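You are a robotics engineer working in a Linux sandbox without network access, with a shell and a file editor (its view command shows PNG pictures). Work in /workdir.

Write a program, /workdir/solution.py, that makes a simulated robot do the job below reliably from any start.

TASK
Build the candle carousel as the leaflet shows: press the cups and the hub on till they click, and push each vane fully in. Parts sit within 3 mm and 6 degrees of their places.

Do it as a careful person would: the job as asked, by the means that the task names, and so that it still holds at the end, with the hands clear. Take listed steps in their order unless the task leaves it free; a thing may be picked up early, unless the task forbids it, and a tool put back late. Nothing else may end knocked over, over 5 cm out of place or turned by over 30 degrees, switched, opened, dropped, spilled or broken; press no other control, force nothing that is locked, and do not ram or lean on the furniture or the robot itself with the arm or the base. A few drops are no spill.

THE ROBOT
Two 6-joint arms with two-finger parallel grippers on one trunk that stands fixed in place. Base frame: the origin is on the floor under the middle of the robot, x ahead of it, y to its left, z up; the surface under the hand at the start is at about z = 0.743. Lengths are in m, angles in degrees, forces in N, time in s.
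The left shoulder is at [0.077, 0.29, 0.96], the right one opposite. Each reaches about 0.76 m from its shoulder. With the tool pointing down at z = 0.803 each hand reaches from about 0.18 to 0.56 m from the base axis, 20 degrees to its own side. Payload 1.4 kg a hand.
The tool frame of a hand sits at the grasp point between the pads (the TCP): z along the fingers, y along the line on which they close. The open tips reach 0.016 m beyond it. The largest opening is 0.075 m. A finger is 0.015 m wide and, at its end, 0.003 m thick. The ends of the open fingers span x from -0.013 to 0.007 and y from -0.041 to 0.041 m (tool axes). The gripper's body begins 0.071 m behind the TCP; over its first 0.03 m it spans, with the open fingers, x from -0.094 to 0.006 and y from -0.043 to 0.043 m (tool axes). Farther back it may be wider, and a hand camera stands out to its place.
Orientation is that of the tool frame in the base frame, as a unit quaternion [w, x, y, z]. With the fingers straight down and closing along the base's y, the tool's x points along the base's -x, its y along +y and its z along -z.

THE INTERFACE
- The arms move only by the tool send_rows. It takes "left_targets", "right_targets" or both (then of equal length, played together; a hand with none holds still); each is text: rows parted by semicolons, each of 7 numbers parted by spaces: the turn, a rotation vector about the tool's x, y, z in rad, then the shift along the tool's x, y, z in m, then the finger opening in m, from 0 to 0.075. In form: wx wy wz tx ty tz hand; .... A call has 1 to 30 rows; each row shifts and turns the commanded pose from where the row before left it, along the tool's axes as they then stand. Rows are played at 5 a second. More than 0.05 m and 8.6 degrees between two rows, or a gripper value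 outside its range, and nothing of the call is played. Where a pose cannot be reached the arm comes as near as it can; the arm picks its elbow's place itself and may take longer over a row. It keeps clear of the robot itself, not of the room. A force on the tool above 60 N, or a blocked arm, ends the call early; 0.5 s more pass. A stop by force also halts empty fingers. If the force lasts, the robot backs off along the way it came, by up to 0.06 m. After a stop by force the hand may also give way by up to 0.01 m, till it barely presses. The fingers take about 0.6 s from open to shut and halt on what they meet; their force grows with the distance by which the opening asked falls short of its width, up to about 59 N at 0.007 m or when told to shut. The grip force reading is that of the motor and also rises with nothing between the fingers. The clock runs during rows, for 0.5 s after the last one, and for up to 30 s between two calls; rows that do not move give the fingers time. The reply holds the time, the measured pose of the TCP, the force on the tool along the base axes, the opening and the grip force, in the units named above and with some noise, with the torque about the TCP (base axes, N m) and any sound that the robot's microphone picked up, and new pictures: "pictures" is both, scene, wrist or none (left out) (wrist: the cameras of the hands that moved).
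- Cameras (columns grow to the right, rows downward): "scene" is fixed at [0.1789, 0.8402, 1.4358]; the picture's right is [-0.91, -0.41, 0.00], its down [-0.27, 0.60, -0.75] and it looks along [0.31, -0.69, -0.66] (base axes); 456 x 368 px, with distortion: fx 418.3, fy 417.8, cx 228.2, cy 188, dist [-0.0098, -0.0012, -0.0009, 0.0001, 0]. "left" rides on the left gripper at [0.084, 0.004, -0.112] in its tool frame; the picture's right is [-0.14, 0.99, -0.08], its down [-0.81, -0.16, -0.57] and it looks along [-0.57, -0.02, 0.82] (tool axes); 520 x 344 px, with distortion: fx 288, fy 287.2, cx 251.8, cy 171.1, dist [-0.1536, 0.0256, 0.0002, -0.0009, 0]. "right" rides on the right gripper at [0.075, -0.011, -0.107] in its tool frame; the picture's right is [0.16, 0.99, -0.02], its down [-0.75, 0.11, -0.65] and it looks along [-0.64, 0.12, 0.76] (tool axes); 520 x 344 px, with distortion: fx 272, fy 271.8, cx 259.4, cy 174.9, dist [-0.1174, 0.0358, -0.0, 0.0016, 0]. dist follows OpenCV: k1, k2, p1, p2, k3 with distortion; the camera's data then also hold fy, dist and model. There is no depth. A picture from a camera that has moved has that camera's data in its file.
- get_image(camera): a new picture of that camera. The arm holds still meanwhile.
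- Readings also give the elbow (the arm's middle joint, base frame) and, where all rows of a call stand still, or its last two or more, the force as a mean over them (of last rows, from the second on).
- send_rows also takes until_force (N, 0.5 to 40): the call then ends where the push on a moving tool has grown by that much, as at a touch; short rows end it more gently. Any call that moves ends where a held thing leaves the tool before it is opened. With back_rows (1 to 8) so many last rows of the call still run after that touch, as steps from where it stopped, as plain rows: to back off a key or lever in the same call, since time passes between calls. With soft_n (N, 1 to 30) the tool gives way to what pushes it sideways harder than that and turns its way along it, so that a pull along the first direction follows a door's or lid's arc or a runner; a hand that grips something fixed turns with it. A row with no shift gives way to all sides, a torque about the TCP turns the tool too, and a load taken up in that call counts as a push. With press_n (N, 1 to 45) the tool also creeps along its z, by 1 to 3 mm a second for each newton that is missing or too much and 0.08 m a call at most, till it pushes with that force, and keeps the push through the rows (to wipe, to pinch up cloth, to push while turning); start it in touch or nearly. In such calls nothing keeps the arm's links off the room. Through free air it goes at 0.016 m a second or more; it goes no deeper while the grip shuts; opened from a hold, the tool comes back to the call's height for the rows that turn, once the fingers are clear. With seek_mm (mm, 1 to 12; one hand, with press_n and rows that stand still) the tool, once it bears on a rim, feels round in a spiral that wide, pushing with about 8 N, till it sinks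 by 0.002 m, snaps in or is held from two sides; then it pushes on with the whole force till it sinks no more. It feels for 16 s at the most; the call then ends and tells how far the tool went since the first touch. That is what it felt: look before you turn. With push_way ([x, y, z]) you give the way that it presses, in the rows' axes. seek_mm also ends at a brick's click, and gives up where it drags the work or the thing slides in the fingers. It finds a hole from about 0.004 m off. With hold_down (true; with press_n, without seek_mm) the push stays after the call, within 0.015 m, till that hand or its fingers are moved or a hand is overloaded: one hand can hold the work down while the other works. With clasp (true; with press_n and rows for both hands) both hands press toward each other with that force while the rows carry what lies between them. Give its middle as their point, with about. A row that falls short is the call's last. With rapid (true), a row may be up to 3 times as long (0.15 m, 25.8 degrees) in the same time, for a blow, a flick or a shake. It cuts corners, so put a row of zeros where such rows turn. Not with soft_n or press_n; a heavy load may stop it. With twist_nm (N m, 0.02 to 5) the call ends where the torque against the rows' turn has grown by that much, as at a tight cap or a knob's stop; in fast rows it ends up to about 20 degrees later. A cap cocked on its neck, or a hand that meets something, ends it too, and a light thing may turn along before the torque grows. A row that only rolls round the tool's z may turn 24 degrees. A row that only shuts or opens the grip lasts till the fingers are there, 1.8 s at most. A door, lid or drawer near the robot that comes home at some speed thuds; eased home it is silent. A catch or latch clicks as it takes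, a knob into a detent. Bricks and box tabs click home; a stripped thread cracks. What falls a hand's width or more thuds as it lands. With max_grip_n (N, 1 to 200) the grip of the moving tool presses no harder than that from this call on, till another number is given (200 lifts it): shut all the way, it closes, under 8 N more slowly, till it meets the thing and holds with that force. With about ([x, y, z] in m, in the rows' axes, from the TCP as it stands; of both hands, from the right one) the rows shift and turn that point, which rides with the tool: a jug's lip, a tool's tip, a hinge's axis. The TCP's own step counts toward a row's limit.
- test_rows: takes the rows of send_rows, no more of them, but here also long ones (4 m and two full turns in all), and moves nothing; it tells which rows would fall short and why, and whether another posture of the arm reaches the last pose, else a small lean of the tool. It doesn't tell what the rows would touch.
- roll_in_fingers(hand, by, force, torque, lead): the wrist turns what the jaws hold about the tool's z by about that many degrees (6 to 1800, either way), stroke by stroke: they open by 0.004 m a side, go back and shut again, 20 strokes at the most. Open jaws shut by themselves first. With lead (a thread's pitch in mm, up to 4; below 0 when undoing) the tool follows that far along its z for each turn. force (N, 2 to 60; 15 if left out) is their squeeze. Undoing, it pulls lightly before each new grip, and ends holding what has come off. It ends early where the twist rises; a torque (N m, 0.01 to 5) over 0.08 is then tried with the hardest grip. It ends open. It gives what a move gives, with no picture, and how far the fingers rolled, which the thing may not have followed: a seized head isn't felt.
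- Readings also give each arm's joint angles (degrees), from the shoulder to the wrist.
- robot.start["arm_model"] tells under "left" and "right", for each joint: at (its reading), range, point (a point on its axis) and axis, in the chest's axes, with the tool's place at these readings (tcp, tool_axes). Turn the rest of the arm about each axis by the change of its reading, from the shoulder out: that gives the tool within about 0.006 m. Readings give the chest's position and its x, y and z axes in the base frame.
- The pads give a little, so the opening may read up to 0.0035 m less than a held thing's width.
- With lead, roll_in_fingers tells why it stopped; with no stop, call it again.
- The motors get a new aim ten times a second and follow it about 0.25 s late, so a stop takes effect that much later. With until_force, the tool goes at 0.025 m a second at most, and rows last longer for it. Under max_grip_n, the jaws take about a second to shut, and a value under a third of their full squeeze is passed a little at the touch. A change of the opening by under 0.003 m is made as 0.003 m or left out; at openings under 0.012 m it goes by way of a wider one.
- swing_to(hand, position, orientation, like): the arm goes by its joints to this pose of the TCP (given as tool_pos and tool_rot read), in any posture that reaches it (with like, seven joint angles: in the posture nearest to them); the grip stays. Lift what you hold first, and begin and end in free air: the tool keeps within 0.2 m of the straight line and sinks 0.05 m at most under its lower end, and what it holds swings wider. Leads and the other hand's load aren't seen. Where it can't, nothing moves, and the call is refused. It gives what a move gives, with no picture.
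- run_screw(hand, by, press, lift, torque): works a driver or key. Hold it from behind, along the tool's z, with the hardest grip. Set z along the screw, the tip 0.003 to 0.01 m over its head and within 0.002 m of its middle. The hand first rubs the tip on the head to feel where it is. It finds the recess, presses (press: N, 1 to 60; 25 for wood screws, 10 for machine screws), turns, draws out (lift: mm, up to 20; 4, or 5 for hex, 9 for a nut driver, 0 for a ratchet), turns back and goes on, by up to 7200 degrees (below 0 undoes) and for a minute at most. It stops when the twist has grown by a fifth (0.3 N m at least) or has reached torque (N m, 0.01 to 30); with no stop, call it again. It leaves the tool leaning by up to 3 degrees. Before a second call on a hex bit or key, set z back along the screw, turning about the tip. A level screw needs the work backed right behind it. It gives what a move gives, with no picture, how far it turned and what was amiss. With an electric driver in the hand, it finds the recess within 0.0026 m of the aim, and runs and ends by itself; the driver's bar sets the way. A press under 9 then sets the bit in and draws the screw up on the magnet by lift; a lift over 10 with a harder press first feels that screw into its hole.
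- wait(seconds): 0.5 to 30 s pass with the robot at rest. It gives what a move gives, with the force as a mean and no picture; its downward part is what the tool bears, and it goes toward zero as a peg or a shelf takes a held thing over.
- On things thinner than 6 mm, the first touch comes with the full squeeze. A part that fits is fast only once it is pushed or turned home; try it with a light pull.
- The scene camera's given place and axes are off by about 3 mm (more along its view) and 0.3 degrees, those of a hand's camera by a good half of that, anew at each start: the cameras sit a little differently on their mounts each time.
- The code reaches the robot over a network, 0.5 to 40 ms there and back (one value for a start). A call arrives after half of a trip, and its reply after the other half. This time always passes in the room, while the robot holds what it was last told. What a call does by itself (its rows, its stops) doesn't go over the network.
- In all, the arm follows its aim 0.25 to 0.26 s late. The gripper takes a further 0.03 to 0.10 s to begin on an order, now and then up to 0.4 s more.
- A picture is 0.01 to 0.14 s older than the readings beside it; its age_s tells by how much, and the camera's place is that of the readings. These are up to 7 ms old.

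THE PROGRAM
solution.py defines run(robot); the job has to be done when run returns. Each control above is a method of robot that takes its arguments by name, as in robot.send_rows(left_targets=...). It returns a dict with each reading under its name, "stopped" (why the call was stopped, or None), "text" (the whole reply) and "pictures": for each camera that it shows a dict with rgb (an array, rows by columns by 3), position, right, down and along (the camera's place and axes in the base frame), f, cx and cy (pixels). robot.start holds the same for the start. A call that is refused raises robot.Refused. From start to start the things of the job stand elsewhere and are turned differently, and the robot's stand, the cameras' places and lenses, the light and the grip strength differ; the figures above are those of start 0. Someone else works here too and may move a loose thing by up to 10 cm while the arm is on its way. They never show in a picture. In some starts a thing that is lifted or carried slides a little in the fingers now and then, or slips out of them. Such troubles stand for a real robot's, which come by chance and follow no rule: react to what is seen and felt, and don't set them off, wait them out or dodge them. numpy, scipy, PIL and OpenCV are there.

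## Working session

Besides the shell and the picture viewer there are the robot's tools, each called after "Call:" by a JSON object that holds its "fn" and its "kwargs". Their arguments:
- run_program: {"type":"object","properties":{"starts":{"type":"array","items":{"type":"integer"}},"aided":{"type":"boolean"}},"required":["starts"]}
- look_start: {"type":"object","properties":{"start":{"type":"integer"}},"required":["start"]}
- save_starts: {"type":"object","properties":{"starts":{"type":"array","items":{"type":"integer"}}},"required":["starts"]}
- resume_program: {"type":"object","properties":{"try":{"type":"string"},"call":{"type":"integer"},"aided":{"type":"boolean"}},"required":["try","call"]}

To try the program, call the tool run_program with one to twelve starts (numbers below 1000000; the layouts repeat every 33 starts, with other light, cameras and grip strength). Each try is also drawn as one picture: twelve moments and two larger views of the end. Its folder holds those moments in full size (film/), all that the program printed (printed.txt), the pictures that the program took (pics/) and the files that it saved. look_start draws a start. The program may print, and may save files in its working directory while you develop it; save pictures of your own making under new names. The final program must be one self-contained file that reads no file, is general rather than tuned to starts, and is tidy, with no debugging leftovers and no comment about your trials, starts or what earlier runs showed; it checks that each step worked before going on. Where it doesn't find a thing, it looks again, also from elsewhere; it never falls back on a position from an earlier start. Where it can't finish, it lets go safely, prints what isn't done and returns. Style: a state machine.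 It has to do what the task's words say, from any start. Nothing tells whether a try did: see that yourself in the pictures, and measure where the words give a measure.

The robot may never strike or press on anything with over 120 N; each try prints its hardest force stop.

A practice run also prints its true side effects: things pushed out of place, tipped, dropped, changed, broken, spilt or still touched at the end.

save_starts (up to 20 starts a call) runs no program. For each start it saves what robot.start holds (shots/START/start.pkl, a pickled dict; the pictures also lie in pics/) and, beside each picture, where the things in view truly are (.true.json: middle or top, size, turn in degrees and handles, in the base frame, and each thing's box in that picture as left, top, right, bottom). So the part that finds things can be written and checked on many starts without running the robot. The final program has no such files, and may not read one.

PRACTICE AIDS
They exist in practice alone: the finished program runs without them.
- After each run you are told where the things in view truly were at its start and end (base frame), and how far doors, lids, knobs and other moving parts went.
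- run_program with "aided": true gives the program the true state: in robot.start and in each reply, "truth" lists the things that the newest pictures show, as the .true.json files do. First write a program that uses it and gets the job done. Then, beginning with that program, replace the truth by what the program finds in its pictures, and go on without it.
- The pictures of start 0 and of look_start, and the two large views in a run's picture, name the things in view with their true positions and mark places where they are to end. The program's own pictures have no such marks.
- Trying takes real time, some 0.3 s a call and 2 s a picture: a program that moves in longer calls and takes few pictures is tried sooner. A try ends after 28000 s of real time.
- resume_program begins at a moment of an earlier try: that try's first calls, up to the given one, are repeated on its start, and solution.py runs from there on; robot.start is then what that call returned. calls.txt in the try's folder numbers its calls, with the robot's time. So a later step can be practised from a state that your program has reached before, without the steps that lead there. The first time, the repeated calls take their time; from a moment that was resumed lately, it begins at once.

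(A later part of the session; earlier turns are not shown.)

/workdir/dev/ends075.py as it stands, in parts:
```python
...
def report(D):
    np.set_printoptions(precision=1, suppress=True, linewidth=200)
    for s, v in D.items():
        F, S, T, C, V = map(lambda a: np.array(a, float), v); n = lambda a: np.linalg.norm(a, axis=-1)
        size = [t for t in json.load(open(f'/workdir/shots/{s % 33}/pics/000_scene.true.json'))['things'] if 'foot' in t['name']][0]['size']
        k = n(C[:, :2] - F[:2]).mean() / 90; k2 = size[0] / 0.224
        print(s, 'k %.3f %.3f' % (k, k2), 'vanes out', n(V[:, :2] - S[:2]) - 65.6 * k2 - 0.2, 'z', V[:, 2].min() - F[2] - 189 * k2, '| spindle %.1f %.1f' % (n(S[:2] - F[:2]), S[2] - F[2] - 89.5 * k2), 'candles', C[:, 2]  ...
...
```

View /workdir/tmp/a.png

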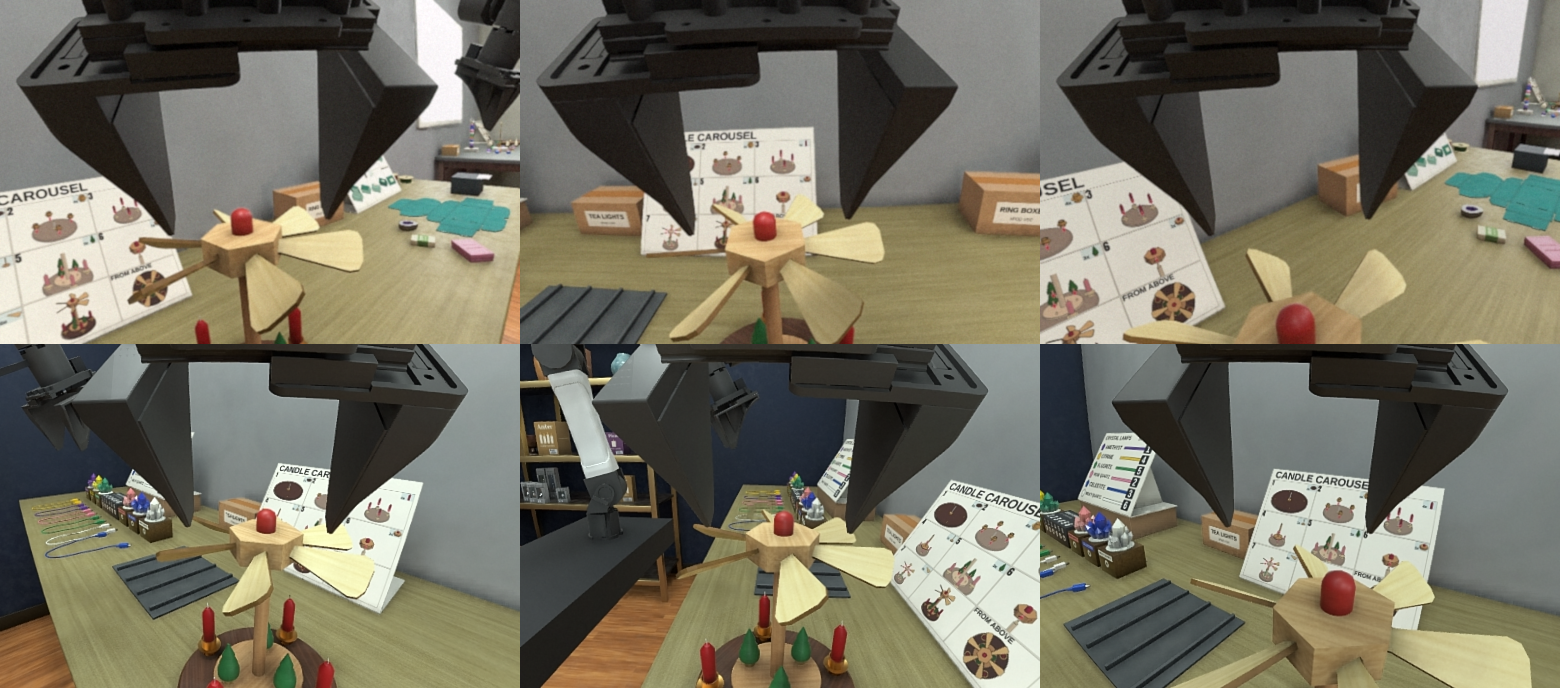

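Call:
{"fn": "run_program", "kwargs": {"starts": [312,315,324], "aided": true}}

```text
start 312: the program ran to its end; ended at 4309 s after 2824 calls; force stops 0; side effects: none; picture: runs/079_start312/film.png
truly, at the start (base frame, m): carousel foot middle [0.496, -0.032, 0.784], turned -96.0 degrees; carousel spindle middle [0.662, -0.305, 0.852], turned -133.0 degrees; little fir middle [0.515, -0.246, 0.777], turned 162.0 degrees; little fir middle [0.39, 0.227, 0.777], turned -177.0 degrees; little fir middle [0.734, 0.314, 0.777], turned 92.0 degrees; red candle middle [0.672, -0.021, 0.781], turned 115.0 degrees; red candle middle [0.308, 0.289, 0.781], turned -119.0 degrees; red candle middle [0.317, -0.271, 0.781], turned 62.0 degrees; red candle middle [0.372, -0.462, 0.781], turned 26.0 degrees; fan vane middle [0.464, 0.307, 0.761], turned -88.0 degrees; fan vane middle [0.527, 0.309, 0.761], turned -88.0 degrees; fan vane middle [0.59, 0.311, 0.761], turned -88.0 degrees; fan vane middle [0.467, 0.171, 0.761], turned -88.0 degrees; fan vane middle [0.531, 0.173, 0.761], turned -88.0 degrees; fan vane middle [0.594, 0.174, 0.761], turned -88.0 degrees; candle cup middle [0.318, -0.003, 0.76], turned 19.0 degrees
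truly, at the end (base frame, m): carousel foot middle [0.463, -0.193, 0.788], turned -66.0 degrees; carousel spindle middle [0.461, -0.189, 0.881], turned 20.0 degrees; little fir middle [0.491, -0.157, 0.815], turned 49.0 degrees; little fir middle [0.478, -0.235, 0.818], turned -97.0 degrees; little fir middle [0.418, -0.185, 0.815], turned 145.0 degrees; red candle middle [0.551, -0.226, 0.821], turned 107.0 degrees; red candle middle [0.497, -0.104, 0.815], turned -129.0 degrees; red candle middle [0.374, -0.158, 0.815], turned 93.0 degrees; red candle middle [0.428, -0.28, 0.821], turned 63.0 degrees; fan vane middle [0.141, -0.189, 0.048], turned 112.0 degrees; fan vane middle [0.428, -0.111, 0.98], turned 112.0 degrees; fan vane middle [0.398, -0.275, 0.747], turned 119.0 degrees; fan vane middle [0.487, -0.251, 0.99], turned -67.0 degrees; fan vane middle [0.518, -0.259, 0.747], turned 124.0 degrees; candle cup middle [0.551, -0.227, 0.786], turned -47.0 degrees; candle cup middle [0.497, -0.105, 0.779], turned -112.0 degrees
A cup is fitted.
A cup is fitted.
A cup is fitted.
A cup is fitted.
The candle did not go home; trying again.
A candle is fitted.
A candle is fitted.
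A candle is fitted.
A candle is fitted.
A spindle is fitted.
A fir is fitted.
A fir is fitted.
A fir is fitted.
Setback in 'lift': stopped in row 6 (right hand): the held thing left the tool; the commanded pose is now the measured one
A hub is fitted.
A vane is fitted.
Setback in 'lift': stopped in row 5 (left hand): the held thing left the tool; the commanded pose is now the measured one
A vane is fitted.
A vane is fitted.
A vane is fitted.
A vane is fitted.
Setback in 'align': left hand out of reach, approached as far as the arm can
Setback in 'release': left hand out of reach, approached as far as the arm can
Setback in 'recover': left hand out of reach, approached as far as the arm can
Setback in 'audit': a vane is not where it was
Setback in 'carry': a vane is not where it was
A vane is fitted.
Setback in 'approach': a vane is not where it was
Setback in 'approach': a vane is not where it was
Setback in 'search': stopped in row 26 (right hand): the arm was blocked (hand on something outside); the commanded pose is now the measured one
Setback in 'approach': a foot is not where it was
Not done: 3 x vane not fitted, a vane is not fully home.

start 315: the program ran to its end; ended at 2350 s after 1741 calls; force stops 1, the hardest at 60 N; side effects: none; picture: runs/079_start315/film.png
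truly, at the start (base frame, m): carousel foot middle [0.481, 0.013, 0.786], turned -92.0 degrees; carousel spindle middle [0.594, -0.219, 0.856], turned 16.0 degrees; little fir middle [0.703, 0.346, 0.78], turned 11.0 degrees; little fir middle [0.506, 0.535, 0.78], turned 153.0 degrees; little fir middle [0.449, 0.525, 0.78], turned 88.0 degrees; red candle middle [0.641, -0.12, 0.783], turned -82.0 degrees; red candle middle [0.41, -0.335, 0.783], turned 120.0 degrees; red candle middle [0.575, -0.108, 0.783], turned -149.0 degrees; red candle middle [0.304, -0.081, 0.783], turned -155.0 degrees; fan vane middle [0.468, 0.382, 0.762], turned -92.0 degrees; fan vane middle [0.536, 0.379, 0.762], turned -92.0 degrees; fan vane middle [0.603, 0.376, 0.762], turned -92.0 degrees; fan vane middle [0.463, 0.251, 0.762], turned -92.0 degrees; fan vane middle [0.53, 0.248, 0.762], turned -92.0 degrees; fan vane middle [0.597, 0.246, 0.762], turned -92.0 degrees; candle cup middle [0.34, 0.15, 0.761], turned 63.0 degrees
truly, at the end (base frame, m): carousel foot middle [0.442, -0.051, 0.786], turned -148.0 degrees; carousel spindle middle [0.442, -0.051, 0.882], turned -6.0 degrees; little fir middle [0.437, -0.097, 0.815], turned 124.0 degrees; little fir middle [0.405, -0.024, 0.815], turned 54.0 degrees; little fir middle [0.484, -0.033, 0.815], turned -72.0 degrees; red candle middle [0.536, -0.072, 0.817], turned -80.0 degrees; red candle middle [0.347, -0.03, 0.817], turned 166.0 degrees; red candle middle [0.463, 0.043, 0.817], turned -146.0 degrees; red candle middle [0.421, -0.145, 0.817], turned 179.0 degrees; fan vane middle [0.375, -0.026, 0.99], turned 159.0 degrees; fan vane middle [0.43, 0.019, 0.99], turned 99.0 degrees; fan vane middle [0.387, -0.096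, 0.99], turned -141.0 degrees; fan vane middle [0.454, -0.121, 0.99], turned -81.0 degrees; fan vane middle [0.509, -0.076, 0.99], turned -21.0 degrees; fan vane middle [0.497, -0.006, 0.99], turned 39.0 degrees; candle cup middle [0.536, -0.072, 0.781], turned -117.0 degrees
Setback in 'press': stopped in row 3 (right hand): the force on the tool passed its limit at 60 N (the readings are from after the stop); the commanded pose is now the measured one
A cup is fitted.
A cup is fitted.
A cup is fitted.
A cup is fitted.
A candle is fitted.
A candle is fitted.
A candle is fitted.
A candle is fitted.
A spindle is fitted.
A fir is fitted.
A fir is fitted.
A fir is fitted.
A hub is fitted.
The vane did not go home; trying again.
A vane is fitted.
A vane is fitted.
A vane is fitted.
A vane is fitted.
A vane is fitted.
A vane is fitted.
The carousel is built.

start 324: the program ran to its end; ended at 4193 s after 2629 calls; force stops 1, the hardest at 60 N; side effects: none; picture: runs/079_start324/film.png
truly, at the start (base frame, m): carousel foot middle [0.531, 0.126, 0.768], turned -90.0 degrees; carousel spindle middle [0.637, -0.147, 0.83], turned 92.0 degrees; little fir middle [0.45, -0.056, 0.762], turned 137.0 degrees; little fir middle [0.441, -0.159, 0.762], turned 82.0 degrees; little fir middle [0.329, 0.15, 0.762], turned 50.0 degrees; red candle middle [0.379, -0.15, 0.765], turned -79.0 degrees; red candle middle [0.476, -0.378, 0.765], turned 12.0 degrees; red candle middle [0.399, 0.537, 0.765], turned -78.0 degrees; red candle middle [0.424, 0.436, 0.765], turned -52.0 degrees; fan vane middle [0.498, 0.476, 0.748], turned -84.0 degrees; fan vane middle [0.556, 0.482, 0.748], turned -84.0 degrees; fan vane middle [0.614, 0.488, 0.748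], turned -84.0 degrees; fan vane middle [0.511, 0.356, 0.748], turned -84.0 degrees; fan vane middle [0.569, 0.362, 0.748], turned -84.0 degrees; fan vane middle [0.627, 0.368, 0.748], turned -84.0 degrees; candle cup middle [0.372, 0.064, 0.745], turned 16.0 degrees
truly, at the end (base frame, m): carousel foot middle [0.439, 0.078, 0.768], turned 152.0 degrees; carousel spindle middle [0.439, 0.078, 0.853], turned -5.0 degrees; little fir middle [0.406, 0.101, 0.793], turned -17.0 degrees; little fir middle [0.476, 0.096, 0.793], turned -25.0 degrees; little fir middle [0.436, 0.037, 0.793], turned 176.0 degrees; red candle middle [0.357, 0.052, 0.795], turned -60.0 degrees; red candle middle [0.465, -0.004, 0.795], turned 61.0 degrees; red candle middle [0.522, 0.103, 0.795], turned -135.0 degrees; red candle middle [0.414, 0.16, 0.795], turned -95.0 degrees; fan vane middle [0.38, 0.051, 0.949], turned -156.0 degrees; fan vane middle [0.433, 0.014, 0.949], turned -96.0 degrees; fan vane middle [0.386, 0.116, 0.949], turned 144.0 degrees; fan vane middle [0.498, 0.104, 0.949], turned 24.0 degrees; fan vane middle [0.446, 0.141, 0.949], turned 84.0 degrees; fan vane middle [0.493, 0.039, 0.949], turned -36.0 degrees; candle cup middle [0.465, -0.004, 0.763], turned -58.0 degrees
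A cup is fitted.
A cup is fitted.
A cup is fitted.
Setback in 'press': stopped in row 2 (right hand): the force on the tool passed its limit at 60 N (the readings are from after the stop); the commanded pose is now the measured one
A cup is fitted.
A candle is fitted.
A candle is fitted.
A candle is fitted.
A candle is fitted.
A spindle is fitted.
A fir is fitted.
A fir is fitted.
A fir is fitted.
Setback in 'approach': a hub is not where it was
A hub is fitted.
A vane is fitted.
A vane is fitted.
A vane is fitted.
A vane is fitted.
A vane is fitted.
A vane is fitted.
The carousel is built.
```

```bash
cd /workdir/dev && python - <<'EOF'
from ends075 import report
report({
315: ([442,-51,786,-148],[442,-51,882,-6],[[437,-97,815],[405,-24,815],[484,-33,815]],[[536,-72,817],[347,-30,817],[463,43,817],[421,-145,817]],[[375,-26,990,159],[430,19,990,99],[387,-96,990,-141],[454,-121,990,-81],[509,-76,990,-21],[497,-6,990,39]]),
324: ([439,78,768,152],[439,78,853,-5],[[406,101,793],[476,96,793],[436,37,793]],[[357,52,795],[465,-4,795],[522,103,795],[414,160,795]],[[380,51,949,-156],[433,14,949,-96],[386,116,949,144],[498,104,949,24],[446,141,949,84],[493,39,949,-36]]),
})
EOF
cd .. && md5sum solution.py tmp/solution_078.py && head -30 solution.py && grep -n "#" solution.py | grep -v -- "-----" | cut -c1-170; grep -n "print(" solution.py | cut -c1-140
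```

```text
315 k 1.073 1.071 vanes out [1.  0.5 0.6 0.5 1.  0.6] z 1.5 | spindle 0.0 0.1 candles [-0.1 -0.1 -0.1 -0.1] firs [0.1 0.1 0.1]
324 k 0.957 0.955 vanes out [2.  1.4 2.3 1.6 0.5 3.7] z 0.4375 | spindle 0.0 -0.5 candles [-0.7 -0.7 -0.7 -0.7] firs [-0.8 -0.8 -0.8]
01a8e9d7def3c10743e2eb9704a7d661  solution.py
01a8e9d7def3c10743e2eb9704a7d661  tmp/solution_078.py
"""Build the candle carousel in the leaflet's order: cups, candles, spindle, firs, hub, vanes."""
import contextlib
import copy
import heapq
import itertools
from collections import namedtuple

import cv2
import numpy as np
from scipy import ndimage, signal, sparse
from scipy.sparse.csgraph import connected_components
from scipy.spatial import ConvexHull, cKDTree
from scipy.spatial.transform import Rotation

# ---------------------------------------------------------------------------
# Poses are 4 x 4 matrices; lengths are in metres, angles in radians.
# ---------------------------------------------------------------------------

MM = 1e-3
DEG = np.pi / 180
EX, EY, EZ = np.eye(3)


def pose(place=(0, 0, 0), rotvec=(0, 0, 0)):
    place, rotvec = np.asarray(place, float), np.array(rotvec, float)
    T = np.zeros((place + rotvec).shape[:-1] + (4, 4))
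    T[..., :3, :3], T[..., :3, 3], T[..., 3, 3] = Rotation.from_rotvec(rotvec).as_matrix(), place, 1
    return T


16:# Poses are 4 x 4 matrices; lengths are in metres, angles in radians.
93:# Kinematics. Both arms are alike; a posture is six angles, counted from the
94:# one with the upper arm upright and all the rest pointing ahead.
244:# Pictures, and the calibration of the arms from them.
411:# The kit's parts, each made of convex pieces, and how they are fitted to pictures.
735:# Driving the arms. Poses are true ones; only an arm's aim and read_tool are in the motors' terms.
958:# Finding free ways for an arm.
1087:# Finding parts: pictures are laid onto levels above the table, where only
1088:# the colours and edges that truly lie at that height agree between them.
1290:# The bench: what is known of the scene, and moving and looking in it.
1579:# Choosing the next job. Costs are rough measures of risk; 1 is about one more grip.
1594:# For each round part: the fingertips' height and reach past the axis, the width there (all in mm), a cost, and the
1595:# squeeze. Tapered parts shoot out of a hard grip.
1605:# The height and the width at which a fallen part is taken from any side.
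1984:            # On its way the foot is turned, so that a gap between the candles will face the nearer arm.
1994:            # The row beside the carousel goes first, before fitted vanes hang over it.
2002:# The state machine. Each state is a method that returns the next state.
2038:    # Looking and choosing
2101:    # Taking and moving a part
2240:    # Fitting it
2433:    # Checking
2503:    # Setbacks and the end
2028:                print(f"Setback in '{state.__name__}': {setback}")
2033:        print(f"Not done: {', '.join(undone)}." if undone else "The carousel is built.")
2398:        print(f"The {self.part.kind} did not go home; trying again.")
2460:        print(f"A {part.kind} is fitted.")
```

View /workdir/runs/079_start312/film.png

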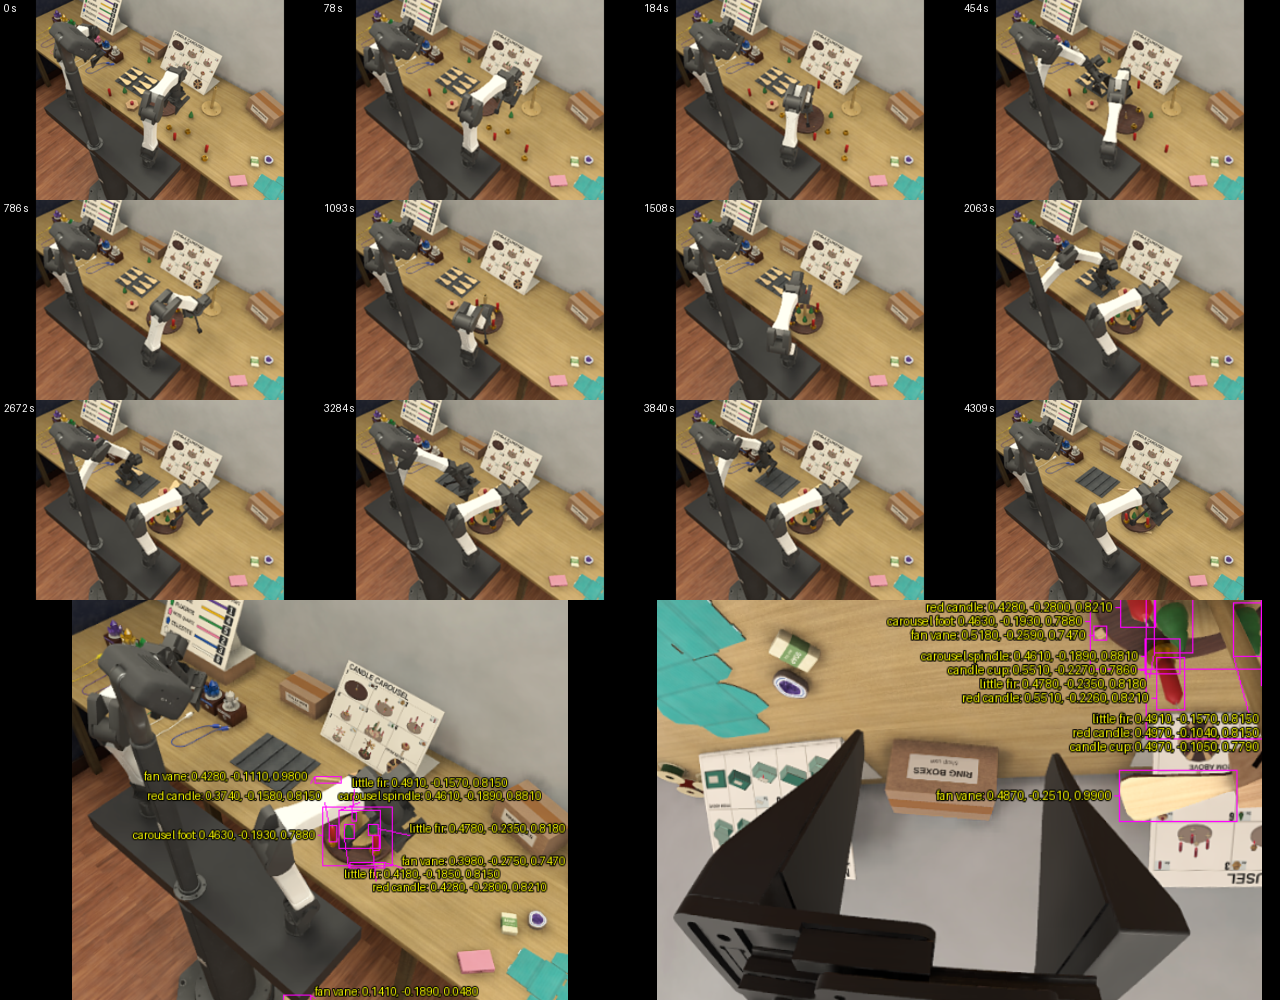

